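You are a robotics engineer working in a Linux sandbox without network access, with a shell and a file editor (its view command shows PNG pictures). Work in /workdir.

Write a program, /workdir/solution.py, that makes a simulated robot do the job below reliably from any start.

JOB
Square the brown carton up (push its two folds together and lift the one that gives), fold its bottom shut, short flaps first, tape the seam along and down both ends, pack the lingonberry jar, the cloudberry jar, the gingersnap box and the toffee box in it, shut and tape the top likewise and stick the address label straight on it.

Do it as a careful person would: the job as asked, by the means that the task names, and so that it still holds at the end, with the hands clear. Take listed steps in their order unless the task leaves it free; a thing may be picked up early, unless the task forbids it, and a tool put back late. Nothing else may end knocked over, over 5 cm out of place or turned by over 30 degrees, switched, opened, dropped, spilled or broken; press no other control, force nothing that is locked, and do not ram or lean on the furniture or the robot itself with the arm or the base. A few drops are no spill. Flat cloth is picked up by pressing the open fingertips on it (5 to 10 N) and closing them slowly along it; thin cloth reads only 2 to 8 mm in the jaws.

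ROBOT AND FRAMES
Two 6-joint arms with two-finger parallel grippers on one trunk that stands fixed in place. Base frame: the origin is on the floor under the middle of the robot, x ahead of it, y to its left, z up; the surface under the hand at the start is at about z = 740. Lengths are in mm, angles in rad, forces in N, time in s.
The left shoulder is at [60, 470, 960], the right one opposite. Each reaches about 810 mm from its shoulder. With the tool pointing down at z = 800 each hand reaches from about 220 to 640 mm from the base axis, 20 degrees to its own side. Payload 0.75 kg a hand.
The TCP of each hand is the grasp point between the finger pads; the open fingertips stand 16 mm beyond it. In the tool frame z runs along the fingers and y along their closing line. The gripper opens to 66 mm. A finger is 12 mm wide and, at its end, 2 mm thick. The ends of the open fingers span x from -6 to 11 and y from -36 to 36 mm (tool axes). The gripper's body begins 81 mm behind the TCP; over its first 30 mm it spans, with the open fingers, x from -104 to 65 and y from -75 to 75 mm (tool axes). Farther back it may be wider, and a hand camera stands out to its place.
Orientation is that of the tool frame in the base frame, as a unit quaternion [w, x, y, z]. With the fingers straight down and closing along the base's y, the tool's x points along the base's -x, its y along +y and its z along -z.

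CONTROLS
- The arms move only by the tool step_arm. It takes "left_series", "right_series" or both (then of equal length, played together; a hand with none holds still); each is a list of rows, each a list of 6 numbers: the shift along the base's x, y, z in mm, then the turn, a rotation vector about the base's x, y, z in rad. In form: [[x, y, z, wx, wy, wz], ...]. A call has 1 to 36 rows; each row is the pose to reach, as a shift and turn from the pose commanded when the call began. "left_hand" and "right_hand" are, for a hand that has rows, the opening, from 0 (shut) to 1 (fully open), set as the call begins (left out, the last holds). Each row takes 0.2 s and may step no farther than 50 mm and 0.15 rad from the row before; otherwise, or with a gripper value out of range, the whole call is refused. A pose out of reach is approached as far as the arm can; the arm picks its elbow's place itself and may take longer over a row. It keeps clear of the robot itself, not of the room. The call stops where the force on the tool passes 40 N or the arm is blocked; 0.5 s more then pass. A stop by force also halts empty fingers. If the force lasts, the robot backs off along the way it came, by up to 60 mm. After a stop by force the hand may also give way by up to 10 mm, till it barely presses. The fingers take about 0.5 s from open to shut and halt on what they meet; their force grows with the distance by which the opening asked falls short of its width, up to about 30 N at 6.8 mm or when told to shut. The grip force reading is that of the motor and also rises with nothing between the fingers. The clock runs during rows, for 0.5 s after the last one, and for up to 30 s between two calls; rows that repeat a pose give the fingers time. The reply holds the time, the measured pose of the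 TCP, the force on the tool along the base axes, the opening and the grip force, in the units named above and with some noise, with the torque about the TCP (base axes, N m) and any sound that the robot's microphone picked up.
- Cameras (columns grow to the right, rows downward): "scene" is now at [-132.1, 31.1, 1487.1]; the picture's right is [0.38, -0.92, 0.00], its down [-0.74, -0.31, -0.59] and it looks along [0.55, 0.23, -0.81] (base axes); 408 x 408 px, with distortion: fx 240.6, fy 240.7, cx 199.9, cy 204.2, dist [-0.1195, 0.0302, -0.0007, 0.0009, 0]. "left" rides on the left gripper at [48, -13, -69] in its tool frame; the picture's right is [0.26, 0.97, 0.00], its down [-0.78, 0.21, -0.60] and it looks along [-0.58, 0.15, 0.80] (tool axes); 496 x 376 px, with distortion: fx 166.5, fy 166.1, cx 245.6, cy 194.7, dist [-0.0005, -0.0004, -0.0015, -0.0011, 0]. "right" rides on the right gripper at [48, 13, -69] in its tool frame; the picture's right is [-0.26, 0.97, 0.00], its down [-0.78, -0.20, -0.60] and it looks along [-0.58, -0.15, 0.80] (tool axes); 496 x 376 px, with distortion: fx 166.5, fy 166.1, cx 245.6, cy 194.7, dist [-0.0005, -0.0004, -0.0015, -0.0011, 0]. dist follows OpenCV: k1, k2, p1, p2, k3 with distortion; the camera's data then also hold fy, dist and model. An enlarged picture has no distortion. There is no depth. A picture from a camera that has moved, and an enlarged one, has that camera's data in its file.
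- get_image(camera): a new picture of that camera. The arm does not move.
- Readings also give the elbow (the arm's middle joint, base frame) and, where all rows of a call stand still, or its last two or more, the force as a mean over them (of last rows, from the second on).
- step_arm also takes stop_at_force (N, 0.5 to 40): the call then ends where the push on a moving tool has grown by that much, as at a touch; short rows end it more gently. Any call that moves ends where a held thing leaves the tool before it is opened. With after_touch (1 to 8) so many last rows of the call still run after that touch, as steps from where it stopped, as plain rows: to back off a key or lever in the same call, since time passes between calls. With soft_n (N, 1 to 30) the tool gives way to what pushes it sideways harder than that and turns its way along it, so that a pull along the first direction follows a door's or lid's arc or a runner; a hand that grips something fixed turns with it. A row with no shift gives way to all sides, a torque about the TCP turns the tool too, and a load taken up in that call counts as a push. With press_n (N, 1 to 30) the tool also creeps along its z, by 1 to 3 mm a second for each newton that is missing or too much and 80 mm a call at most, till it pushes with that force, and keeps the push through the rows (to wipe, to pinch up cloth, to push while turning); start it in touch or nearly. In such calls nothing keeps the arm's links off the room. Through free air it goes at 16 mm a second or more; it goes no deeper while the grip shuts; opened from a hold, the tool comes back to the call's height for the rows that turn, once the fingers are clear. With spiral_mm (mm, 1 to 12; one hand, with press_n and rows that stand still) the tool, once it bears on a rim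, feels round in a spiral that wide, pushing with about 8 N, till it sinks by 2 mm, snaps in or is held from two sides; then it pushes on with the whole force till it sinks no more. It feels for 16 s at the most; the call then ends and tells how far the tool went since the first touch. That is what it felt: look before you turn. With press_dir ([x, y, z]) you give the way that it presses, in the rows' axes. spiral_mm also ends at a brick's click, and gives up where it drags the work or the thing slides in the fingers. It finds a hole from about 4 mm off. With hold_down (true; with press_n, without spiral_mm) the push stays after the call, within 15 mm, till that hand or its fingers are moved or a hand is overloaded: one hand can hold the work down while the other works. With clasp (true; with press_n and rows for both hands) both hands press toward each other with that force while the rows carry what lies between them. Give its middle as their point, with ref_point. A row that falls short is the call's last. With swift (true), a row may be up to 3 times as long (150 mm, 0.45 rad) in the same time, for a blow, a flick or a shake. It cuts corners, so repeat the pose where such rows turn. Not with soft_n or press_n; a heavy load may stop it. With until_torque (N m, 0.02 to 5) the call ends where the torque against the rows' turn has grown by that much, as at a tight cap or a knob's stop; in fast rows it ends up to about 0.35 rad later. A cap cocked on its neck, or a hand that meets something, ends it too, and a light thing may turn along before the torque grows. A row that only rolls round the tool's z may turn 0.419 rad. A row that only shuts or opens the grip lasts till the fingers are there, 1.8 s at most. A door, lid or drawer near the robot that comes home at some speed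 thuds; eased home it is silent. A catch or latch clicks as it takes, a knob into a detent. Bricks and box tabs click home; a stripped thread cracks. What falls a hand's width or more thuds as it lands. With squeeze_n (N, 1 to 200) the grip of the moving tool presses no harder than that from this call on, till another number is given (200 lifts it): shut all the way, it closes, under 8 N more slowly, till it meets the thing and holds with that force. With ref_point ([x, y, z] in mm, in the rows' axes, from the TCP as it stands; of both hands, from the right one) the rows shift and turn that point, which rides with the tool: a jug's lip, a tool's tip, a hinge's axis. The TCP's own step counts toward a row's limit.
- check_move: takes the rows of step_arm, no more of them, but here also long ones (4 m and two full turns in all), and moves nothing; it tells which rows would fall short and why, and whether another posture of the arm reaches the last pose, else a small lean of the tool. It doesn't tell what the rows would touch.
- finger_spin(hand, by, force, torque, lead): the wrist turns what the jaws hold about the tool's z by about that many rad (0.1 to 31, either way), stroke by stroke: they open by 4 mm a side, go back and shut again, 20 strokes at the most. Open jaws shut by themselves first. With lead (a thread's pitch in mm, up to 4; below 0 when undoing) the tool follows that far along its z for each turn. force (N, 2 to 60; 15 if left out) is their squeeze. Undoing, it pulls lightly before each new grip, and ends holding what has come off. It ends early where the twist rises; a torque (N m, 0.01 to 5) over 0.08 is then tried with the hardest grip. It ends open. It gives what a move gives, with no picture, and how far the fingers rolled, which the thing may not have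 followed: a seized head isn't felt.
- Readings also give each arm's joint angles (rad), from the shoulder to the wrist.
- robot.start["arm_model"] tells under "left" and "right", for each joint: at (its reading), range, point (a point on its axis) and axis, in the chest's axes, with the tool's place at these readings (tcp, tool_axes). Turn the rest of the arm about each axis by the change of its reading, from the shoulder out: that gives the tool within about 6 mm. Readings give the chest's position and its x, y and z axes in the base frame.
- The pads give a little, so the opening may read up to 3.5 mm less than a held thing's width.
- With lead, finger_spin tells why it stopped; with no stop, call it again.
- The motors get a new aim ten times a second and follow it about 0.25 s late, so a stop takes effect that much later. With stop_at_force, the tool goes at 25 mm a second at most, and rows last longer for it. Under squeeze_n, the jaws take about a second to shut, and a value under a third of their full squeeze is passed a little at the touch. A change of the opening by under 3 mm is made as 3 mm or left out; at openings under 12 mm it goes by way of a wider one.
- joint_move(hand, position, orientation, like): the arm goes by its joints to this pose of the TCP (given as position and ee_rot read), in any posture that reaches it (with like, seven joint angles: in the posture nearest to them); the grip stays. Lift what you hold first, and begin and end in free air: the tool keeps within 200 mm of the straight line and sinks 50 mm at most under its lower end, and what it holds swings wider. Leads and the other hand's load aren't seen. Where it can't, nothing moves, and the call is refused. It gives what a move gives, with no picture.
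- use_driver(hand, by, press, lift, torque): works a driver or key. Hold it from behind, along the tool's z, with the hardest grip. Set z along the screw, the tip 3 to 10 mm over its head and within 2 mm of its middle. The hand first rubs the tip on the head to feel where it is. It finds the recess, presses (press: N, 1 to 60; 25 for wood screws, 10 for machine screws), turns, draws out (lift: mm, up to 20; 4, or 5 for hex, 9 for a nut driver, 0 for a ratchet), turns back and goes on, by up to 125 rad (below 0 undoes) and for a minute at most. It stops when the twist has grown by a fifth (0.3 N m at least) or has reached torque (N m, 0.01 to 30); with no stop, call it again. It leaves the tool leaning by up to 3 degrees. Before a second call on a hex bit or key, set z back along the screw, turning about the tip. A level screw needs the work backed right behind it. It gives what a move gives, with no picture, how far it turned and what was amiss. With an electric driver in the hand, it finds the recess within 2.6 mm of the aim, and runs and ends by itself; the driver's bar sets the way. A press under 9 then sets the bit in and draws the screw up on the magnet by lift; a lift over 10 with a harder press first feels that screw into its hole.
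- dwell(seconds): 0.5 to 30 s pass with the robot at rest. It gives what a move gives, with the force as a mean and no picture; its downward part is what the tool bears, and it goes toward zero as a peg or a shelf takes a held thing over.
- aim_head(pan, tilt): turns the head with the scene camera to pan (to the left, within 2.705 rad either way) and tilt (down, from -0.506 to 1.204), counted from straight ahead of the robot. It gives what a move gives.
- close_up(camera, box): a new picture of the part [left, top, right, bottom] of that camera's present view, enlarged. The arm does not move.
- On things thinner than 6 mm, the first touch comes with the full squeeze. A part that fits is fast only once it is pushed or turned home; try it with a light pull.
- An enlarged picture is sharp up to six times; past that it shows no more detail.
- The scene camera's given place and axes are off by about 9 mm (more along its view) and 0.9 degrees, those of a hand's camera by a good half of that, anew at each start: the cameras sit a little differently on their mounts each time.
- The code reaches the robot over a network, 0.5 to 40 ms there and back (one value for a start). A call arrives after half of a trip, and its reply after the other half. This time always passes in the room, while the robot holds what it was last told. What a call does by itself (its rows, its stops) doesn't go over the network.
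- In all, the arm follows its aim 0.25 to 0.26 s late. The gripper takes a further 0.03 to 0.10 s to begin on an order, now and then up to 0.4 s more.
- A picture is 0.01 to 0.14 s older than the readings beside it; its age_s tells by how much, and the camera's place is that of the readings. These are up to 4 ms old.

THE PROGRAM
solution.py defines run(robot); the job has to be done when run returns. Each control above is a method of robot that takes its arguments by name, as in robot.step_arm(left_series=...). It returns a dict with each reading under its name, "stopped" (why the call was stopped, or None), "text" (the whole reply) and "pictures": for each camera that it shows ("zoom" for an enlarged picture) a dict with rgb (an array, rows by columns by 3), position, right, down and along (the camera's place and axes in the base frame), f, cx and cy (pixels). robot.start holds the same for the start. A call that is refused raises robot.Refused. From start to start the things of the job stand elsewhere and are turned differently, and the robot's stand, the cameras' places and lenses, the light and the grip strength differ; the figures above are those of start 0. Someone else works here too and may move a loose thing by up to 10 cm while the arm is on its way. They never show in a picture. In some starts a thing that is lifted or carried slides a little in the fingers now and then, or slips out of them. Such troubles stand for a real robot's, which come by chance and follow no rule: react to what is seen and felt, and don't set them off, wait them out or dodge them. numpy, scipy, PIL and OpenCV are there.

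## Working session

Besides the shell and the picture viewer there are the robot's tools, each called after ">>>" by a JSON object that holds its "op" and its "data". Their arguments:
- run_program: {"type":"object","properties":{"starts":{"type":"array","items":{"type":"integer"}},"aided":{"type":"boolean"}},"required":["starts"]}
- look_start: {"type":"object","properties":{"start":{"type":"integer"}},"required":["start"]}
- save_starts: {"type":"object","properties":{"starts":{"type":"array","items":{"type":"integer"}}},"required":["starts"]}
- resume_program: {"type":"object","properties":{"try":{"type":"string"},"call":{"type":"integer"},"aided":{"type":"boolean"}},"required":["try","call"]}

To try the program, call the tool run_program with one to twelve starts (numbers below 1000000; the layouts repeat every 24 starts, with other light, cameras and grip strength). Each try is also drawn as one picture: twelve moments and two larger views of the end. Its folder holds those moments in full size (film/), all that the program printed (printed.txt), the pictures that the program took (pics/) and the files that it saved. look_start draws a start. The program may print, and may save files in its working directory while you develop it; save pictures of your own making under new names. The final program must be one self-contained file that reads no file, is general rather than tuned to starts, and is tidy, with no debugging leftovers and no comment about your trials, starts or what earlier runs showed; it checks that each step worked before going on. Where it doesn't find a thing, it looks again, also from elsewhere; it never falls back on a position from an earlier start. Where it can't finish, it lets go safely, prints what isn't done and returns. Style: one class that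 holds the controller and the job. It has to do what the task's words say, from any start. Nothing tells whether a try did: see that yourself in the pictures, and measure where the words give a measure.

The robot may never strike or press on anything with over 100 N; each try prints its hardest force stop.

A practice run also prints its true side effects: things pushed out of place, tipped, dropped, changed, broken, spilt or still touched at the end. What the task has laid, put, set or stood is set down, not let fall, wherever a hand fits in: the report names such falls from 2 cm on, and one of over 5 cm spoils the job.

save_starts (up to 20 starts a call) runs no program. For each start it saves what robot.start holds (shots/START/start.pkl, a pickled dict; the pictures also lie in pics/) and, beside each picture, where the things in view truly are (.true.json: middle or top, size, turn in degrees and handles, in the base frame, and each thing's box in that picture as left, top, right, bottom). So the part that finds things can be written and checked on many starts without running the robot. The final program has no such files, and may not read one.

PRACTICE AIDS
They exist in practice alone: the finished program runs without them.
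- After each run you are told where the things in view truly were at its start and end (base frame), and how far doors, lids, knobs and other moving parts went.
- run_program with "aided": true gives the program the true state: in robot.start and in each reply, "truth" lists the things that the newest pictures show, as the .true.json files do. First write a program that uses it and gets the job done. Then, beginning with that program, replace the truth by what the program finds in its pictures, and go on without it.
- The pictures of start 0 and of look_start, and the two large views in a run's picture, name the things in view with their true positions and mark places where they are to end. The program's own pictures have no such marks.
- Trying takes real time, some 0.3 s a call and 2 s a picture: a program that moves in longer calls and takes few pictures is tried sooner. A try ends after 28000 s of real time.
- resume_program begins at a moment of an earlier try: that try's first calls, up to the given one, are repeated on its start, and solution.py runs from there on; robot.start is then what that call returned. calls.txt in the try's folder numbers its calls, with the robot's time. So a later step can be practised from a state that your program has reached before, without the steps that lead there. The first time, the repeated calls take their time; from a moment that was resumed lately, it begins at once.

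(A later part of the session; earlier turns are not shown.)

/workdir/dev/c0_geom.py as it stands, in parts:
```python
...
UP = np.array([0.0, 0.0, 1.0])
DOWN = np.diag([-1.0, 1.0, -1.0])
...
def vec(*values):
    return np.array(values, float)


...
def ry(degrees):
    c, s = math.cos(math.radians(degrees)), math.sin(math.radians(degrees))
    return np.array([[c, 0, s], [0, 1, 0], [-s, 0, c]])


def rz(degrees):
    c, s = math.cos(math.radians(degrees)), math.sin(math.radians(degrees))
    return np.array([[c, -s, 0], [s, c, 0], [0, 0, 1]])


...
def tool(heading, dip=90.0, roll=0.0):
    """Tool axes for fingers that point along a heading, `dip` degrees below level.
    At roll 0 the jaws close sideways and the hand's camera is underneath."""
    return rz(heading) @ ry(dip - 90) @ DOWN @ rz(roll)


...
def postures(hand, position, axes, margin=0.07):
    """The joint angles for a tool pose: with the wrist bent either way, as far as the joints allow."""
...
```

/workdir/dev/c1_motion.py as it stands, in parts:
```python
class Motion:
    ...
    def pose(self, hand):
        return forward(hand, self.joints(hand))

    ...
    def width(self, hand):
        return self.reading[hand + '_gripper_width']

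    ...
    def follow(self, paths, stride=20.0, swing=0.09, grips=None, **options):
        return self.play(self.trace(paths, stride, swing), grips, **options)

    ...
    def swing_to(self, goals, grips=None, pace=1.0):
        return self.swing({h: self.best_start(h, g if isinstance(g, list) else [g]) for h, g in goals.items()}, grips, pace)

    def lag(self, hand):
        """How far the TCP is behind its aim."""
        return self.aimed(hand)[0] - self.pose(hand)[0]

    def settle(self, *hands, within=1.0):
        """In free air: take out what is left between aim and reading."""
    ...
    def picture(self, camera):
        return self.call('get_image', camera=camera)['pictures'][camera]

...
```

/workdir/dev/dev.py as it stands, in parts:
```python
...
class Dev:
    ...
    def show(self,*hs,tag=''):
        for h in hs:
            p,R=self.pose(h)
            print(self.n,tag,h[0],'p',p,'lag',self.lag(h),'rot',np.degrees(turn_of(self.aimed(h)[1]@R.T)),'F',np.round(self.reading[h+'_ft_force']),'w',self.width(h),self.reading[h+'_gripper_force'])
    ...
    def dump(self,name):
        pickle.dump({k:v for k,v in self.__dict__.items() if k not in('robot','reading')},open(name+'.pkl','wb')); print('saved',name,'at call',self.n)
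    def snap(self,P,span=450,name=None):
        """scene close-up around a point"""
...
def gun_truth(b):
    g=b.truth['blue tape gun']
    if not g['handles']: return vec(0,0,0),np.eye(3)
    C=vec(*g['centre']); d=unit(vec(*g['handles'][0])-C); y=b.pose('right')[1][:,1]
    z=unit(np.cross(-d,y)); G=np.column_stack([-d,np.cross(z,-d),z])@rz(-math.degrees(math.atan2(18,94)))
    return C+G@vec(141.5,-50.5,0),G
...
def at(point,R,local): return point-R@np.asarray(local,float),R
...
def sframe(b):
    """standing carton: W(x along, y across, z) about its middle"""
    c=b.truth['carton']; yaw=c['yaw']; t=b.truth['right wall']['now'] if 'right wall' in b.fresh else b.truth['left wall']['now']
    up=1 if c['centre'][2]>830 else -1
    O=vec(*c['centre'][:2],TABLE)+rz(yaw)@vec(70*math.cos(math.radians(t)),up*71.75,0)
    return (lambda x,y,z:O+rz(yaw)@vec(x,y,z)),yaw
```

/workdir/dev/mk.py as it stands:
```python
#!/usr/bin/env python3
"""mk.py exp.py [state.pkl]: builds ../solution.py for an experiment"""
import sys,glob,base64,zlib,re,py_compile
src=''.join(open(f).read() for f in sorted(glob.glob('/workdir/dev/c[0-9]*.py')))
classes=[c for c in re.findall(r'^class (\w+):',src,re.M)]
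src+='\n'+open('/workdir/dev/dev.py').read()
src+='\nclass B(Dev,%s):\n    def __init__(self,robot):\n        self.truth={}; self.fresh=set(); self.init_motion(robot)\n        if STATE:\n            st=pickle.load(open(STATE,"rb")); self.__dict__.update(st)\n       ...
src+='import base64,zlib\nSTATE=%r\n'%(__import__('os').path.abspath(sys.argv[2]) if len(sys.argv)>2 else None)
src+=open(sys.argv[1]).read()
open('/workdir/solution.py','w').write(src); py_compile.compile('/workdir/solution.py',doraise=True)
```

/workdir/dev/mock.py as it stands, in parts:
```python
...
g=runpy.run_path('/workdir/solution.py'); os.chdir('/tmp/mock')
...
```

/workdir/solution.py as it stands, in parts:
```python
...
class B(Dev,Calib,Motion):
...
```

View /workdir/pics/m.png

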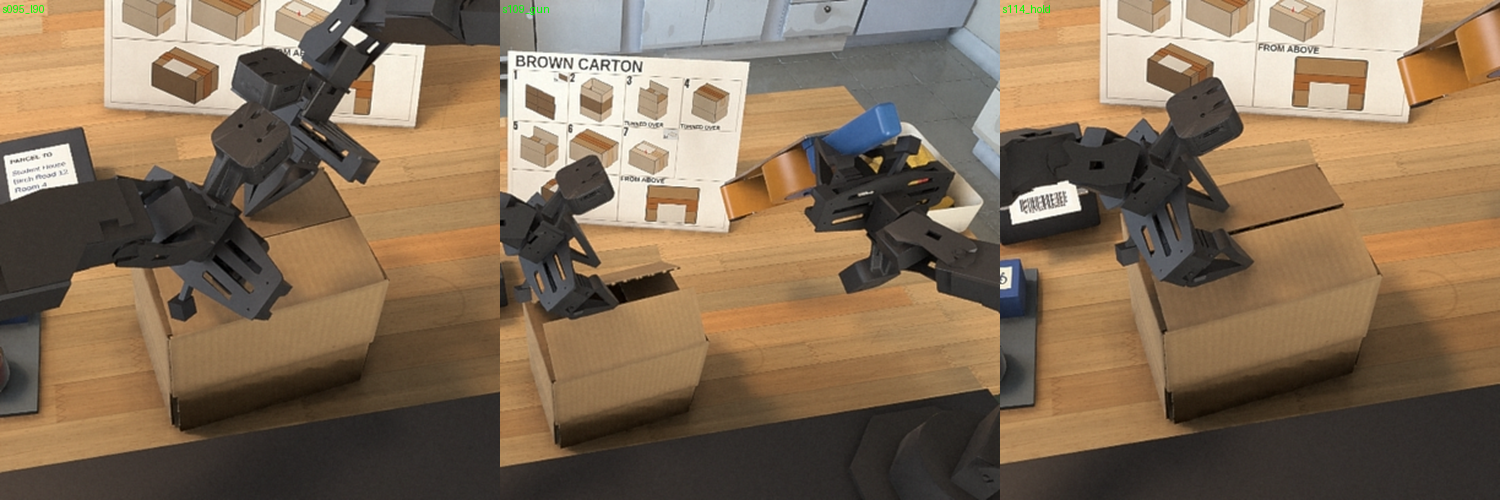

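```bash
cd /workdir/dev; cp ../runs/036_start8/hold.pkl hold36.pkl; cat >> dev.py <<'E'
def gun_grasp(b):
    b.picture('scene')
    if type(b.robot).__name__=='Mock': return getattr(b,'grasp',None) or (vec(-159,-31,111),ry(38.3)@DOWN)
    r,G=gun_truth(b); p,R=b.pose('right'); b.grasp=(R.T@(r-p),R.T@G); return b.grasp
def gun2(grasp,roller,travel,theta):
    t=rz(travel)[:,0]; c,s=math.cos(math.radians(theta)),math.sin(math.radians(theta))
    x=-c*UP-s*t; y=-c*t+s*UP; R=np.column_stack([x,y,np.cross(x,y)])@grasp[1].T
    return roller-R@grasp[0],R
def gun_rel(b,W,yaw,tag=''):
    r,G=gun_truth(b); p,R=b.pose('right'); Y=rz(yaw); T=b.truth; g=Y.T@G
    print(b.n,tag,'roller',Y.T@(r-W(0,0,0)),'phi %.0f side %.0f skew %.0f'%(math.degrees(math.atan2(g[0,0],-g[2,0])),math.degrees(math.asin(g[2,2])),math.degrees(math.asin(g[0,2]))),'inhand',R.T@(r-p),'lag',b.lag('right'),'F',np.round(Y.T@b.reading['right_ft_force']),'w',b.width('right'),'| cart',T['carton']['centre'],T['carton']['yaw'],T['carton']['tilt'],[T[k+' bottom flap']['now'] for k in('front','back')],[(k,v) for k,v in T.items() if 'tape' in k and 'gun' not in k])
E
cat > e24.py <<'E'
def run(robot):
    b=B(robot); g=gun_grasp(b); W,yaw=sframe(b); tr=yaw+180; print(g)
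    Lp=lambda x,z,dip=45:at(W(x,0,175+z),tool(yaw,dip),(11,0,16))
    def rep(tag,x=90,left=False):
        b.snap(W(x,0,170),320,tag); gun_rel(b,W,yaw,tag)
        if left: b.picture('left')
    G=lambda x,z,ph:gun2(g,W(x,0,z),tr,ph)
    b.follow({'left':[Lp(-20,-14)]},stride=5); b.show('left')
    b.follow({'right':[G(200,200,-30),G(150,125,-60)]},stride=15); g=gun_grasp(b); b.follow({'right':[G(135,125,-60)]},stride=8); b.settle('right'); rep('hover')
    b.dump('hover')
    b.follow({'right':[G(110,125,-60)]},stride=4,rest=3); rep('touch')
    b.follow({'right':[G(110,150,-60)]},stride=5); rep('up1')
    b.follow({'right':[G(110,171,-50)]},stride=5); rep('up2')
    C=lambda a,i:G(100+(15.5-i)*math.cos(math.radians(a)),171.5+(15.5-i)*math.sin(math.radians(a)),-50+a*60/90)
    b.follow({'right':[C(a,5) for a in (15,30,45,60,75,90)]},stride=5); rep('corner',left=True)
    b.follow({'right':[G(60,182,10)]},stride=5); rep('top1',left=True)
    b.follow({'right':[G(30,182,10)]},stride=5); rep('top2',left=True)
    b.dump('top')
E
python3 mk.py e24.py hold36.pkl && python3 mock.py 8
```

```text
(array([-159.,  -31.,  111.]), array([[-0.8,  0. , -0.6],
       [ 0. ,  1. ,  0. ],
       [ 0.6,  0. , -0.8]]))
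116  l p [315.9 -97.9 923.5] lag [-1.2 -0.7 -3.4] rot [ 0.4  0.2 -0.2] F [ 0.  0. -0.] w 65.9 0.0
Traceback (most recent call last):
  File "/workdir/dev/mock.py", line 46, in <module>
    with contextlib.redirect_stdout(o): g['run'](m)
                                        ~~~~~~~~^^^
  File "/workdir/solution.py", line 588, in run
    b.follow({'right':[G(200,200,-30),G(150,125,-60)]},stride=15); g=gun_grasp(b); b.follow({'right':[G(135,125,-60)]},stride=8); b.settle('right'); rep('hover')
    ~~~~~~~~^^^^^^^^^^^^^^^^^^^^^^^^^^^^^^^^^^^^^^^^^^^^^^^^^^^^^
  File "/workdir/solution.py", line 282, in follow
    return self.play(self.trace(paths, stride, swing), grips, **options)
                     ~~~~~~~~~~^^^^^^^^^^^^^^^^^^^^^^
  File "/workdir/solution.py", line 275, in trace
    raise Failed(f'the {h} hand cannot reach {np.round(goal[h][0])}')
<run_path>.Failed: the right hand cannot reach [ 374. -441. 1092.]
```

```bash
cd /workdir/dev; cat > t1.py <<'E'
from c0_geom import *
import pickle
np.set_printoptions(precision=0,suppress=True,linewidth=200)
def gun2(grasp,roller,travel,theta):
    t=rz(travel)[:,0]; c,s=math.cos(math.radians(theta)),math.sin(math.radians(theta))
    x=-c*UP-s*t; y=-c*t+s*UP; R=np.column_stack([x,y,np.cross(x,y)])@grasp[1].T
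    return roller-R@grasp[0],R
print(np.degrees(pickle.load(open('hold36.pkl','rb'))['aim']['right']))
for d in (0,38,70):
  for O,yaw in ((vec(318,-123,740),-82),(vec(400,-180,740),-60)):
    g=(ry(d)@vec(-190,-35,-10),ry(d)@DOWN); W=lambda x,y,z:O+rz(yaw)@vec(x,y,z); print(d,O,yaw,g[0])
    for x,z,ph in((220,200,0),(115,125,-90),(115,125,-60),(115,125,-30),(115,171,0),(60,187,10),(-100,187,30),(-115,171,60),(-115,125,60),(-115,125,90)):
        p,R=gun2(g,W(x,0,z),yaw+180,ph); print('  ',x,z,ph,p,p-200*R[:,2],[np.degrees(q) for q in postures('right',p,R)])
E
python3 t1.py
```

```text
[  35.  -42.  152. -124.   33.  -51.]
0 [ 318. -123.  740.] -82 [-190.  -35.  -10.]
   220 200 0 [ 363. -374. 1130.] [ 165. -402. 1130.] [array([  33.,  -43.,  151., -123.,   30.,  -53.]), array([ 33., -43., 151.,  57., -30., 127.])]
   115 125 -90 [ 370. -424.  830.] [ 172. -451.  830.] []
   115 125 -60 [ 369. -416.  930.] [ 171. -444.  930.] [array([  13.,   18.,  169.,    5.,  -96., -119.])]
   115 125 -30 [ 361. -360. 1012.] [ 163. -387. 1012.] [array([  39.,  -17.,  164., -145.,   62.,   12.]), array([  39.,  -17.,  164.,   35.,  -62., -168.])]
   115 171 0 [ 349. -270. 1101.] [ 151. -298. 1101.] [array([  62.,  -23.,  145., -111.,   60.,  -52.]), array([ 62., -23., 145.,  69., -60., 128.])]
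   60 187 10 [ 336. -182. 1120.] [ 138. -210. 1120.] [array([  73.,  -10.,  129., -103.,   68.,  -69.]), array([ 73., -10., 129.,  77., -68., 111.])]
   -100 187 30 [ 305.   41. 1109.] [ 107.   14. 1109.] [array([  84.,   29.,   77.,  -94.,   77., -103.]), array([ 84.,  29.,  77.,  86., -77.,  77.])]
   -115 171 60 [ 291.  138. 1036.] [  93.  110. 1036.] [array([  87.,   57.,   41.,  -91.,   79., -142.]), array([ 87.,  57.,  41.,  89., -79.,  38.])]
   -115 125 60 [291. 138. 990.] [ 93. 110. 990.] [array([  87.,   60.,   44.,  -93.,   79., -136.]), array([ 87.,  60.,  44.,  87., -79.,  44.])]
   -115 125 90 [285. 180. 900.] [ 87. 153. 900.] []
0 [ 400. -180.  740.] -60 [-190.  -35.  -10.]
   220 200 0 [ 536. -396. 1130.] [ 363. -496. 1130.] [array([ -5.,  -5., 121., 123.,  43.,  49.]), array([  -5.,   -5.,  121.,  -57.,  -43., -131.])]
   115 125 -90 [ 561. -439.  830.] [ 388. -539.  830.] [array([-12.,  47., 119., 137.,  79., 100.]), array([-12.,  47., 119., -43., -79., -80.])]
   115 125 -60 [ 557. -432.  930.] [ 384. -532.  930.] [array([-11.,  28., 125., 136.,  70.,  78.]), array([ -11.,   28.,  125.,  -44.,  -70., -102.])]
   115 125 -30 [ 529. -383. 1012.] [ 356. -483. 1012.] [array([ -3.,   9., 132., 141.,  58.,  53.]), array([  -3.,    9.,  132.,  -39.,  -58., -127.])]
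   115 171 0 [ 484. -305. 1101.] [ 310. -405. 1101.] [array([ 15., -10., 133., 153.,  36.,  22.]), array([  15.,  -10.,  133.,  -27.,  -36., -158.])]
   60 187 10 [ 439. -228. 1120.] [ 266. -328. 1120.] [array([  35.,  -14.,  133., -171.,   29.,  -18.]), array([ 35., -14., 133.,   9., -29., 162.])]
   -100 187 30 [ 326.  -32. 1109.] [ 153. -132. 1109.] [array([  75.,    5.,  113., -116.,   51.,  -82.]), array([ 75.,   5., 113.,  64., -51.,  98.])]
   -115 171 60 [ 278.   52. 1036.] [ 104.  -48. 1036.] [array([  84.,   24.,  101., -113.,   61., -109.]), array([ 84.,  24., 101.,  67., -61.,  71.])]
   -115 125 60 [278.  52. 990.] [104. -48. 990.] [array([  84.,   30.,  102., -116.,   64., -102.]), array([ 84.,  30., 102.,  64., -64.,  78.])]
   -115 125 90 [256.  89. 900.] [ 83. -11. 900.] [array([  87.,   47.,   91., -116.,   69., -127.]), array([ 87.,  47.,  91.,  64., -69.,  53.])]
38 [ 318. -123.  740.] -82 [-156.  -35.  109.]
   220 200 0 [ 363. -374. 1130.] [ 207. -396. 1253.] [array([  27.,  -37.,  124.,  -21.,   45., -153.]), array([ 27., -37., 124., 159., -45.,  27.])]
   115 125 -90 [ 370. -424.  830.] [ 231. -568.  830.] [array([-30.,  46., 145., 104.,  93.,  79.]), array([ -30.,   46.,  145.,  -76.,  -93., -101.])]
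   115 125 -60 [ 369. -416.  930.] [ 228. -543.  991.] [array([-24.,  -1., 156., 104.,  63.,  92.]), array([-24.,  -1., 156., -76., -63., -88.])]
   115 125 -30 [ 361. -360. 1012.] [ 214. -442. 1119.] [array([ 10., -34., 148.,  61.,  19., 146.]), array([  10.,  -34.,  148., -119.,  -19.,  -34.])]
   115 171 0 [ 349. -270. 1101.] [ 193. -292. 1224.] [array([  53.,  -26.,  122.,  -45.,   52., -116.]), array([ 53., -26., 122., 135., -52.,  64.])]
   60 187 10 [ 336. -182. 1120.] [ 177. -183. 1241.] [array([  68.,   -9.,  104.,  -52.,   69., -113.]), array([ 68.,  -9., 104., 128., -69.,  67.])]
   -100 187 30 [ 305.   41. 1109.] [ 140.   81. 1216.] []
   -115 171 60 [ 291.  138. 1036.] [ 121.  222. 1098.] []
   -115 125 60 [291. 138. 990.] [ 121.  222. 1052.] []
   -115 125 90 [285. 180. 900.] [112. 280. 900.] []
38 [ 400. -180.  740.] -60 [-156.  -35.  109.]
   220 200 0 [ 536. -396. 1130.] [ 400. -475. 1253.] [array([ -1.,  -4.,  96.,  34.,  46., 134.]), array([  -1.,   -4.,   96., -146.,  -46.,  -46.])]
   115 125 -90 [ 561. -439.  830.] [ 486. -625.  830.] [array([-20.,  56.,  89.,  92.,  89., 125.]), array([-20.,  56.,  89., -88., -89., -55.])]
   115 125 -60 [ 557. -432.  930.] [ 474. -603.  991.] [array([-18.,  31.,  99.,  81.,  72., 118.]), array([-18.,  31.,  99., -99., -72., -62.])]
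   115 125 -30 [ 529. -383. 1012.] [ 423. -515. 1119.] [array([ -7.,   7., 109.,  68.,  51., 117.]), array([  -7.,    7.,  109., -112.,  -51.,  -63.])]
   115 171 0 [ 484. -305. 1101.] [ 347. -384. 1224.] [array([ 17., -11., 109.,  20.,  32., 155.]), array([  17.,  -11.,  109., -160.,  -32.,  -25.])]
   60 187 10 [ 439. -228. 1120.] [ 292. -289. 1241.] [array([  38.,  -12.,  107.,  -22.,   36., -165.]), array([ 38., -12., 107., 158., -36.,  15.])]
   -100 187 30 [ 326.  -32. 1109.] [ 159.  -58. 1216.] [array([  76.,   13.,   82.,  -57.,   69., -134.]), array([ 76.,  13.,  82., 123., -69.,  46.])]
   -115 171 60 [ 278.   52. 1036.] [  88.   65. 1098.] [array([  87.,   41.,   59.,  -72.,   88., -146.]), array([ 87.,  41.,  59., 108., -88.,  34.])]
   -115 125 60 [278.  52. 990.] [  88.   65. 1052.] [array([  87.,   43.,   64.,  -72.,   86., -139.]), array([ 87.,  43.,  64., 108., -86.,  41.])]
   -115 125 90 [256.  89. 900.] [ 58. 117. 900.] []
70 [ 318. -123.  740.] -82 [-74. -35. 175.]
   220 200 0 [ 363. -374. 1130.] [ 296. -384. 1318.] [array([  20.,  -20.,   99.,   -4.,   81., -168.])]
   115 125 -90 [ 370. -424.  830.] [ 329. -619.  830.] [array([-29.,  46., 124.,  73.,  93.,  99.]), array([ -29.,   46.,  124., -107.,  -93.,  -81.])]
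   115 125 -60 [ 369. -416.  930.] [ 324. -586. 1024.] [array([-24.,   6., 133.,  65.,  75., 121.]), array([ -24.,    6.,  133., -115.,  -75.,  -59.])]
   115 125 -30 [ 361. -360. 1012.] [ 307. -462. 1175.] [array([  2., -19., 126.,  36.,  59., 164.]), array([   2.,  -19.,  126., -144.,  -59.,  -16.])]
   115 171 0 [ 349. -270. 1101.] [ 281. -280. 1289.] [array([  41.,  -13.,   98.,  -11.,   78., -146.]), array([ 41., -13.,  98., 169., -78.,  34.])]
   60 187 10 [ 336. -182. 1120.] [ 264. -160. 1305.] [array([  57.,    3.,   78.,  -21.,   93., -135.]), array([ 57.,   3.,  78., 159., -93.,  45.])]
   -100 187 30 [ 305.   41. 1109.] [ 224.  125. 1272.] []
   -115 171 60 [ 291.  138. 1036.] [ 201.  290. 1130.] []
   -115 125 60 [291. 138. 990.] [ 201.  290. 1084.] []
   -115 125 90 [285. 180. 900.] [192. 357. 900.] []
70 [ 400. -180.  740.] -60 [-74. -35. 175.]
   220 200 0 [ 536. -396. 1130.] [ 477. -430. 1318.] [array([  5.,  14.,  61.,   8.,  87., 156.])]
   115 125 -90 [ 561. -439.  830.] [ 596. -636.  830.] []
   115 125 -60 [ 557. -432.  930.] [ 579. -607. 1024.] [array([-15.,  45.,  65.,  56.,  98., 140.]), array([ -15.,   45.,   65., -124.,  -98.,  -40.])]
   115 125 -30 [ 529. -383. 1012.] [ 517. -499. 1175.] [array([ -4.,  20.,  78.,  36.,  82., 146.]), array([  -4.,   20.,   78., -144.,  -82.,  -34.])]
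   115 171 0 [ 484. -305. 1101.] [ 424. -339. 1289.] [array([ 20.,   6.,  77.,   4.,  77., 170.])]
   60 187 10 [ 439. -228. 1120.] [ 364. -234. 1305.] [array([ 38.,   6.,  74., 168., -81.,   6.])]
   -100 187 30 [ 326.  -32. 1109.] [ 220.   15. 1272.] [array([  72.,   38.,   30.,  -38.,  111., -158.])]
   -115 171 60 [ 278.   52. 1036.] [ 137.  159. 1130.] []
   -115 125 60 [278.  52. 990.] [ 137.  159. 1084.] []
   -115 125 90 [256.  89. 900.] [103. 218. 900.] []
```

```bash
cd /workdir/dev; cat > e24.py <<'E'
def run(robot):
    b=B(robot); g=gun_grasp(b); W,yaw=sframe(b); tr=yaw+180; print(g)
    Lp=lambda x,z,dip=45:at(W(x,0,175+z),tool(yaw,dip),(11,0,16))
    def rep(tag,x=90,left=False):
        b.snap(W(x,0,170),320,tag); gun_rel(b,W,yaw,tag)
        if left: b.picture('left')
    G=lambda x,z,ph:gun2(g,W(x,0,z),tr,ph)
    b.follow({'left':[Lp(-20,-14)]},stride=5); b.show('left')
    path=[G(135,200,-10),G(135,125,-15),G(108,125,-15),G(108,171,-10),G(90,182,10),G(30,182,10)]
    b.swing_to({'right':path},pace=.6); print(np.degrees(b.aim['right']))
    g=gun_grasp(b); b.follow({'right':[G(135,125,-15)]},stride=8); b.settle('right'); rep('hover')
    b.dump('hover')
    b.follow({'right':[G(105,125,-15)]},stride=4,rest=3); rep('touch')
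    b.follow({'right':[G(105,150,-15)]},stride=5); rep('up1')
    b.follow({'right':[G(105,171,-10)]},stride=5); rep('up2')
    C=lambda a,i:G(100+(15.5-i)*math.cos(math.radians(a)),171.5+(15.5-i)*math.sin(math.radians(a)),-10+a*20/90)
    b.follow({'right':[C(a,10-a/20) for a in (15,30,45,60,75,90)]},stride=5); rep('corner',left=True)
    b.follow({'right':[G(60,181,10)]},stride=5); rep('top1',left=True)
    b.follow({'right':[G(30,181,10)]},stride=5); rep('top2',left=True)
    b.dump('top')
E
python3 mk.py e24.py hold36.pkl && python3 mock.py 8
```

```text
mock ok, 26 s
```

>>> {"op": "resume_program", "data": {"try": "036_start8", "call": 114, "aided": true}}

```text
start 8: the program ran to its end; ended at 215 s after 24 calls; force stops 0; side effects: parcel back bottom is still touched; parcel front bottom is still touched; parcel gun is still touched; picture: runs/037_start8/film.png
truly, at the start (base frame, mm): brown carton middle [442.0, -133.0, 742.0], turned -89.0 degrees; lingonberry jar middle [321.0, 153.0, 781.0], turned 87.0 degrees; brown carton inside top [398.0, -134.0, 813.0], turned -89.0 degrees; cloudberry jar middle [327.0, 263.0, 781.0], turned 87.0 degrees; gingersnap box middle [408.0, 148.0, 768.0], turned 87.0 degrees; toffee box middle [414.0, 258.0, 765.0], turned 87.0 degrees; address label middle [518.0, 76.0, 815.0], turned -84.0 degrees; preserve board middle [366.0, 206.0, 744.0], turned 87.0 degrees; label feeder middle [544.0, 79.0, 777.0], turned -84.0 degrees; brown carton left bottom flap middle [360.0, -105.0, 748.0], turned to 0.0 degrees (shut 90.0, open 0.0); brown carton front bottom flap middle [356.0, -135.0, 742.0], turned to 0.0 degrees (shut 90.0, open 0.0); brown carton back bottom flap middle [359.0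, -275.0, 751.0], turned to 0.0 degrees (shut 90.0, open 0.0); brown carton left wall middle [442.0, -103.0, 748.0], turned to 2.0 degrees (shut 90.0, open 0.0); brown carton back wall middle [445.0, -273.0, 751.0], turned to 178.0 degrees (shut 90.0, open 0.0); brown carton left top flap middle [524.0, -102.0, 748.0], turned to 0.0 degrees (shut 90.0, open 0.0); brown carton front top flap middle [529.0, -132.0, 742.0], turned to 0.0 degrees (shut 90.0, open 0.0)
truly, at the end (base frame, mm): brown carton middle [247.0, -133.0, 861.0], turned -82.0 degrees; lingonberry jar middle [321.0, 153.0, 781.0], turned 87.0 degrees; brown carton inside top [318.0, -123.0, 906.0], turned -82.0 degrees; cloudberry jar middle [327.0, 263.0, 781.0], turned 87.0 degrees; gingersnap box middle [408.0, 148.0, 768.0], turned 87.0 degrees; toffee box middle [414.0, 258.0, 765.0], turned 87.0 degrees; address label middle [518.0, 76.0, 815.0], turned -84.0 degrees; brown carton front bottom flap middle [282.0, -128.0, 912.0], turned to 90.6 degrees (shut 90.0, open 0.0); brown carton back bottom flap middle [353.0, -116.0, 912.0], turned to 90.6 degrees (shut 90.0, open 0.0); brown carton left bottom flap middle [309.0, -56.0, 905.0], turned to 95.7 degrees (shut 90.0, open 0.0); blue tape gun middle [328.0, -176.0, 1074.0], turned -91.0 degrees; brown carton right bottom flap middle [326.0, -188.0, 905.0], turned to 94.6 degrees (shut 90.0, open 0.0); brown carton left wall middle [304.0, -21.0, 861.0], turned to 90.8 degrees (shut 90.0, open 0.0); brown carton right wall middle [331.0, -223.0, 861.0], turned to 90.9 degrees (shut 90.0, open 0.0); brown carton front top flap middle [247.0, -133.0, 775.0], turned to 0.3 degrees (shut 90.0, open 0.0); brown carton left top flap middle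 [304.0, -21.0, 779.0], turned to 0.0 degrees (shut 90.0, open 0.0)
truly, parts that move: brown carton left bottom flap turns from 90 (shut) to 0 (open) degrees: 0 at the start, 0 to 95.9 on the way, 95.7 at the end; brown carton front bottom flap turns from 90 (shut) to 0 (open) degrees: 0 at the start, 0 to 90.6 on the way, 90.6 at the end; brown carton back bottom flap turns from 90 (shut) to 0 (open) degrees: 0 at the start, 0 to 90.6 on the way, 90.6 at the end; brown carton left wall turns from 90 (shut) to 0 (open) degrees: 2 at the start, 2 to 92.6 on the way, 90.8 at the end; brown carton back wall turns from 90 (shut) to 0 (open) degrees: 178 at the start, 87.4 to 178 on the way, 89.1 at the end; brown carton left top flap turns from 90 (shut) to 0 (open) degrees: 0 at the start, 0 to 0 on the way, 0 at the end; brown carton front top flap turns from 90 (shut) to 0 (open) degrees: 0 at the start, -1 to 1.3 on the way, 0.3 at the end; brown carton right bottom flap turns from 90 (shut) to 0 (open) degrees: 94.7 at the start, 94.6 to 94.7 on the way, 94.6 at the end
(array([-157.9,  -31.8,  111. ]), array([[-0.8, -0. , -0.6],
       [-0. ,  1. ,  0. ],
       [ 0.6,  0. , -0.8]]))
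116  l p [ 316.9 -101.2  935.6] lag [ -2.3   2.6 -15.5] rot [ 1.6  0.5 -0.4] F [ 2. -3. 13.] w 65.9 0.1
[  37.4  -34.3  123.4  -25.3   43.4 -135. ]
123 hover roller [135.8  -0.6 124.7] phi -15 side 0 skew -0 inhand [-163.7  -30.8  112.3] lag [ 0.  -0.6  0.2] F [ -3.   3. -10.] w 21.6 | cart [247.0, -133.0, 861.0] -82.0 90 [87.4, 87.8] []
saved hover at call 123
125 touch roller [115.4  -6.  119.4] phi -12 side 1 skew 1 inhand [-162.7  -30.9  113.7] lag [0.8 2.1 2.8] F [  9.  -7. -11.] w 21.6 | cart [247.0, -133.0, 861.0] -82.0 90 [87.9, 88.2] []
127 up1 roller [114.4  -5.1 142.6] phi -12 side 2 skew 0 inhand [-162.3  -31.2  114. ] lag [-0.9  0.9  4.9] F [  1.   3. -14.] w 21.6 | cart [247.0, -133.0, 861.0] -82.0 90 [88.1, 88.4] []
129 up2 roller [115.6  -3.7 170.3] phi -7 side 2 skew 0 inhand [-162.5  -30.1  113.8] lag [-2.1  2.2 -0.8] F [  9.  -6. -13.] w 21.6 | cart [247.0, -133.0, 861.0] -82.0 90 [88.3, 88.6] []
131 corner roller [105.9  -5.7 184.3] phi 12 side 2 skew -1 inhand [-164.4  -29.3  113.1] lag [-1.5 -0.3 -2.4] F [ 11.  -5. -10.] w 21.6 | cart [247.0, -133.0, 861.0] -82.0 90 [89.2, 89.2] []
134 top1 roller [ 64.6  -2.2 185.4] phi 11 side 2 skew -1 inhand [-163.7  -29.7  114.9] lag [-1.9 -0.3 -4.9] F [10. -4. -8.] w 21.6 | cart [247.0, -133.0, 861.0] -82.0 90 [90.6, 90.6] []
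137 top2 roller [ 31.9  -1.7 185.6] phi 11 side 2 skew -0 inhand [-162.1  -30.9  115. ] lag [-1.5 -1.  -4.2] F [12. -5. -9.] w 21.6 | cart [247.0, -133.0, 861.0] -82.0 90 [90.6, 90.6] []
saved top at call 138
```

```bash
cd /workdir/dev; python3 mont.py L 4 400 's[01]*.png' 'pics/*left.png'
```

```text
(1600, 1103) 10
```

View /workdir/pics/m.png

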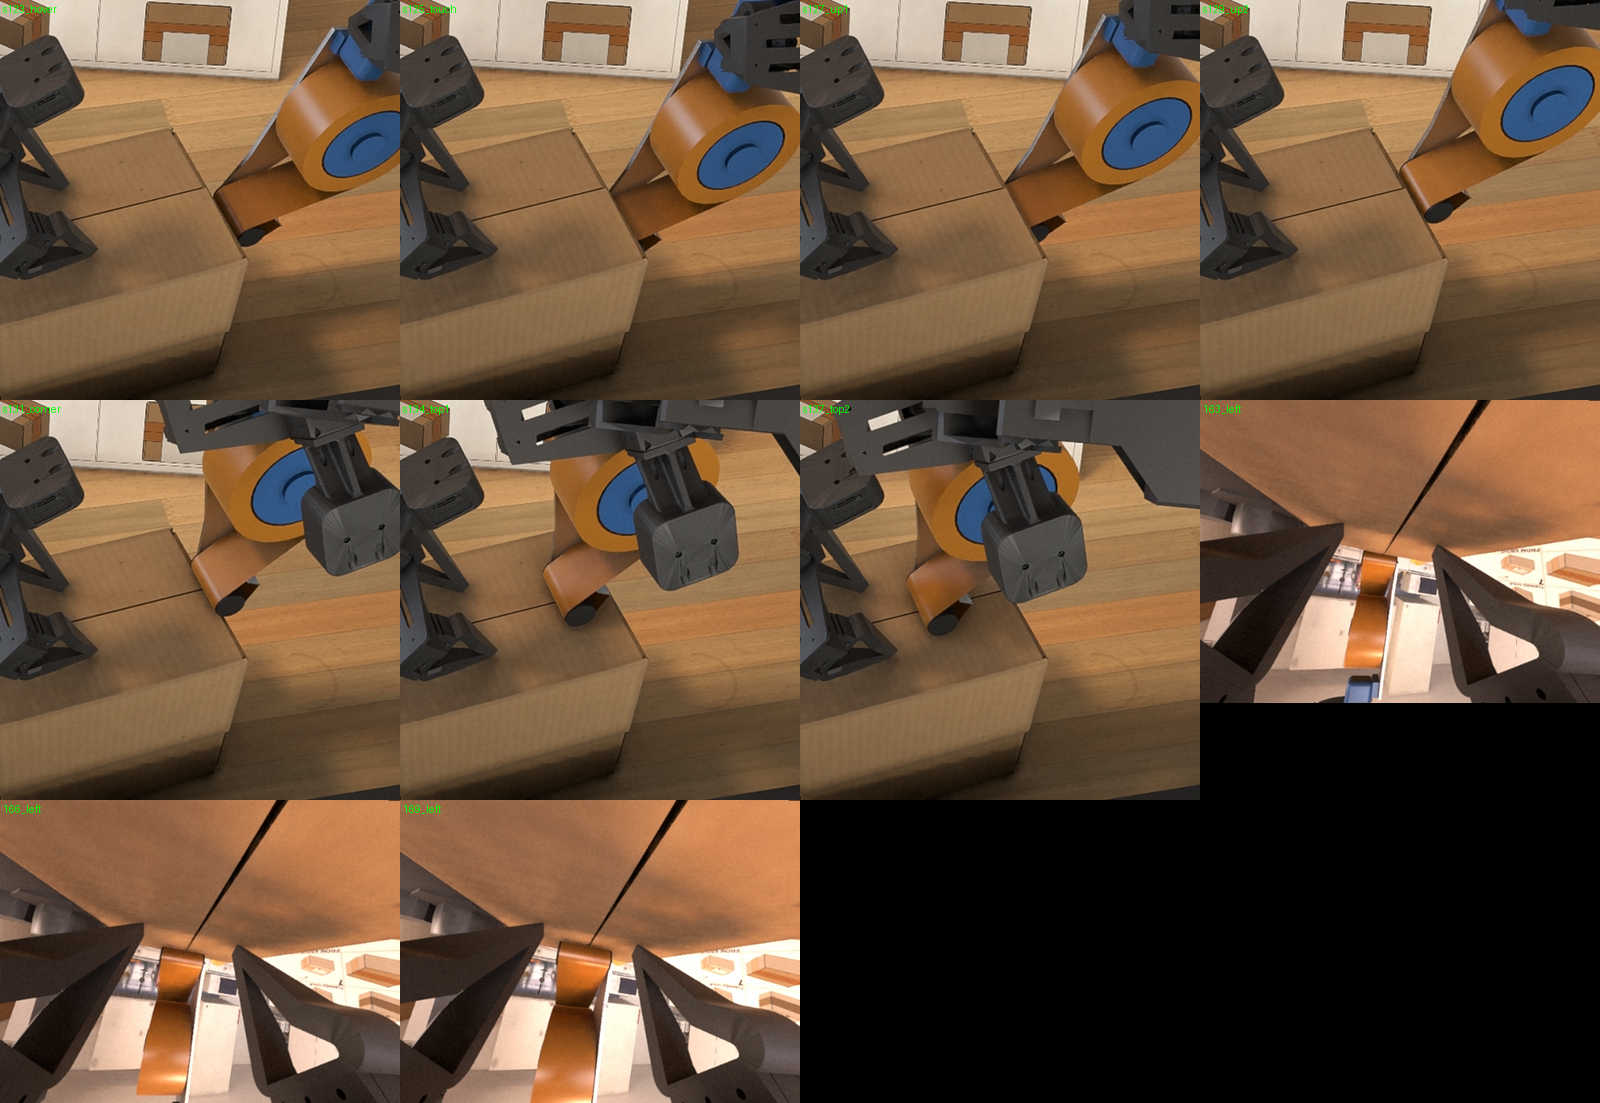

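```bash
cd /workdir/dev; cp ../runs/037_start8/top.pkl top37.pkl; cp ../runs/037_start8/hover.pkl hover37.pkl; cat > e25.py <<'E'
def run(robot):
    b=B(robot); g=gun_grasp(b); W,yaw=sframe(b); tr=yaw+180
    Lp=lambda x,z,dip=45:at(W(x,0,175+z),tool(yaw,dip),(11,0,16))
    def rep(tag,x=70,left=False):
        b.snap(W(x,0,180),200,tag); gun_rel(b,W,yaw,tag)
        if left: b.picture('left')
    G=lambda x,z,ph:gun2(g,W(x,0,z),tr,ph)
    b.follow({'left':[Lp(-75,-14)]},stride=8); b.show('left')
    b.follow({'right':[G(30,200,10),G(85,200,10)]},stride=12)
    for ph,z in((10,172),(-15,176),(35,176)):
        b.follow({'right':[G(85,200,ph)]},stride=12); g=gun_grasp(b)
        b.follow({'right':[G(85,z,ph)]},stride=4,rest=8); rep('p%d'%ph)
        b.follow({'right':[G(45,z,ph)]},stride=4); rep('r%d'%ph)
        b.follow({'right':[G(40,205,ph)]},stride=6); rep('u%d'%ph)
    b.dump('t')
E
python3 mk.py e25.py top37.pkl && python3 mock.py 8
```

```text
mock ok, 32 s
```

>>> {"op": "resume_program", "data": {"try": "037_start8", "call": 138, "aided": true}}

```text
start 8: the program ran to its end; ended at 248 s after 27 calls; force stops 0; side effects: parcel front bottom is still touched; parcel gun is still touched; picture: runs/038_start8/film.png
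truly, at the start (base frame, mm): brown carton middle [442.0, -133.0, 742.0], turned -89.0 degrees; lingonberry jar middle [321.0, 153.0, 781.0], turned 87.0 degrees; brown carton inside top [398.0, -134.0, 813.0], turned -89.0 degrees; cloudberry jar middle [327.0, 263.0, 781.0], turned 87.0 degrees; gingersnap box middle [408.0, 148.0, 768.0], turned 87.0 degrees; toffee box middle [414.0, 258.0, 765.0], turned 87.0 degrees; address label middle [518.0, 76.0, 815.0], turned -84.0 degrees; preserve board middle [366.0, 206.0, 744.0], turned 87.0 degrees; label feeder middle [544.0, 79.0, 777.0], turned -84.0 degrees; brown carton left bottom flap middle [360.0, -105.0, 748.0], turned to 0.0 degrees (shut 90.0, open 0.0); brown carton front bottom flap middle [356.0, -135.0, 742.0], turned to 0.0 degrees (shut 90.0, open 0.0); brown carton back bottom flap middle [359.0, -275.0, 751.0], turned to 0.0 degrees (shut 90.0, open 0.0); brown carton left wall middle [442.0, -103.0, 748.0], turned to 2.0 degrees (shut 90.0, open 0.0); brown carton back wall middle [445.0, -273.0, 751.0], turned to 178.0 degrees (shut 90.0, open 0.0); brown carton left top flap middle [524.0, -102.0, 748.0], turned to 0.0 degrees (shut 90.0, open 0.0); brown carton front top flap middle [529.0, -132.0, 742.0], turned to 0.0 degrees (shut 90.0, open 0.0)
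truly, at the end (base frame, mm): brown carton middle [246.0, -133.0, 861.0], turned -82.0 degrees; lingonberry jar middle [321.0, 153.0, 781.0], turned 87.0 degrees; brown carton inside top [317.0, -123.0, 906.0], turned -82.0 degrees; cloudberry jar middle [327.0, 263.0, 781.0], turned 87.0 degrees; gingersnap box middle [408.0, 148.0, 768.0], turned 87.0 degrees; toffee box middle [414.0, 258.0, 765.0], turned 87.0 degrees; address label middle [518.0, 76.0, 815.0], turned -84.0 degrees; brown carton left bottom flap middle [309.0, -56.0, 905.0], turned to 95.8 degrees (shut 90.0, open 0.0); brown carton left wall middle [304.0, -21.0, 861.0], turned to 90.8 degrees (shut 90.0, open 0.0); blue tape gun middle [317.0, -120.0, 1090.0], turned -86.0 degrees; brown carton back bottom flap middle [353.0, -116.0, 912.0], turned to 90.6 degrees (shut 90.0, open 0.0); brown carton front bottom flap middle [281.0, -128.0, 912.0], turned to 90.4 degrees (shut 90.0, open 0.0); brown carton right bottom flap middle [325.0, -188.0, 905.0], turned to 94.6 degrees (shut 90.0, open 0.0); brown carton left top flap middle [304.0, -21.0, 779.0], turned to 0.0 degrees (shut 90.0, open 0.0); brown carton front top flap middle [247.0, -133.0, 775.0], turned to 0.7 degrees (shut 90.0, open 0.0); brown carton right wall middle [331.0, -223.0, 861.0], turned to 90.8 degrees (shut 90.0, open 0.0)
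truly, parts that move: brown carton left bottom flap turns from 90 (shut) to 0 (open) degrees: 0 at the start, 0 to 95.8 on the way, 95.8 at the end; brown carton front bottom flap turns from 90 (shut) to 0 (open) degrees: 0 at the start, 0 to 90.6 on the way, 90.4 at the end; brown carton back bottom flap turns from 90 (shut) to 0 (open) degrees: 0 at the start, 0 to 90.7 on the way, 90.6 at the end; brown carton left wall turns from 90 (shut) to 0 (open) degrees: 2 at the start, 2 to 90.9 on the way, 90.8 at the end; brown carton back wall turns from 90 (shut) to 0 (open) degrees: 178 at the start, 89.2 to 178 on the way, 89.2 at the end; brown carton left top flap turns from 90 (shut) to 0 (open) degrees: 0 at the start, 0 to 0 on the way, 0 at the end; brown carton front top flap turns from 90 (shut) to 0 (open) degrees: 0 at the start, 0 to 0.7 on the way, 0.7 at the end; brown carton right bottom flap turns from 90 (shut) to 0 (open) degrees: 94.6 at the start, 94.6 to 94.6 on the way, 94.6 at the end
140  l p [308.  -47.3 932.9] lag [ -1.    3.2 -12.8] rot [ 1.7  0.5 -0.1] F [  5. -10.   4.] w 65.9 0.1
  >> 144 heard: rip
145 p10 roller [ 84.5  -0.8 184.9] phi 10 side 2 skew -1 inhand [-167.3  -32.3  108.1] lag [ -5.2  -1.5 -13.7] F [-7.  3. 17.] w 21.6 | cart [247.0, -133.0, 861.0] -82.0 90 [90.5, 90.7] []
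  >> 146 heard: rip, rip
147 r10 roller [ 50.   -2.3 185.6] phi 11 side 2 skew -0 inhand [-165.3  -31.1  109.3] lag [ -4.    2.1 -13.1] F [10. -4.  1.] w 21.6 | cart [246.0, -133.0, 861.0] -82.0 90 [90.4, 90.7] []
149 u10 roller [ 37.9 -12.3 206.2] phi 10 side 4 skew -1 inhand [-166.   -32.5  108.7] lag [-0.4 -1.5 -0.7] F [ 12.  -5. -12.] w 21.6 | cart [246.0, -133.0, 861.0] -82.0 90 [90.4, 90.6] []
  >> 152 heard: rip
153 p-15 roller [ 74.9  -0.5 186.8] phi -17 side 2 skew -0 inhand [-165.8  -36.9  106.4] lag [-3.8 -3.5 -6.2] F [-0.  6.  7.] w 21.6 | cart [246.0, -133.0, 861.0] -82.0 90 [90.4, 90.7] []
  >> 154 heard: rip
155 r-15 roller [ 39.7  -2.  186.9] phi -17 side 2 skew -0 inhand [-166.1  -35.1  106.4] lag [-2.3 -1.  -7.4] F [ 8. -5. -5.] w 22.0 | cart [246.0, -133.0, 861.0] -82.0 90 [90.4, 90.7] []
157 u-15 roller [ 39.5  -3.1 206.1] phi -15 side 2 skew -0 inhand [-165.2  -34.4  108.2] lag [-2.  -1.6 -0.2] F [  8.  -6. -12.] w 21.6 | cart [246.0, -133.0, 861.0] -82.0 90 [90.4, 90.6] []
  >> 160 heard: snap, rip
161 p35 roller [ 87.9  -4.8 185.5] phi 37 side 2 skew -1 inhand [-168.2  -32.5  106.6] lag [-1.6 -2.6 -6.4] F [-5.  2.  7.] w 21.6 | cart [246.0, -133.0, 861.0] -82.0 90 [90.4, 90.6] []
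  >> 162 heard: rip, rip
163 r35 roller [ 48.9  -1.9 185.2] phi 36 side 1 skew -0 inhand [-165.6  -33.3  109.5] lag [-1.7 -0.4 -6.3] F [16. -4. -4.] w 21.6 | cart [246.0, -133.0, 861.0] -82.0 90 [90.4, 90.6] []
165 u35 roller [ 37.9  -5.9 205.3] phi 35 side 2 skew -1 inhand [-165.7  -34.1  108.5] lag [-1.  -1.8  1. ] F [ 17.  -6. -11.] w 21.6 | cart [246.0, -133.0, 861.0] -82.0 90 [90.4, 90.6] []
saved t at call 165
```

```bash
cd /workdir/dev; python3 mont.py L 3 480 's[01]*.png'; sed -n 138,170p ../runs/038_start8/calls.txt | cut -c1-160
```

```text
(1440, 1440) 9
138 214.9 s get_image
139 214.9 s get_image
140 216.8 s step_arm
141 218.7 s step_arm
142 219.4 s step_arm
143 219.4 s get_image
144 223.2 s step_arm
145 223.2 s close_up
146 225.7 s step_arm
147 225.7 s close_up
148 227.4 s step_arm
149 227.4 s close_up
150 230.1 s step_arm
151 230.2 s get_image
152 233.5 s step_arm
153 233.5 s close_up
154 236.0 s step_arm
155 236.0 s close_up
156 237.5 s step_arm
157 237.6 s close_up
158 240.3 s step_arm
159 240.3 s get_image
160 243.6 s step_arm
161 243.6 s close_up
162 246.1 s step_arm
163 246.1 s close_up
164 247.6 s step_arm
165 247.7 s close_up
```

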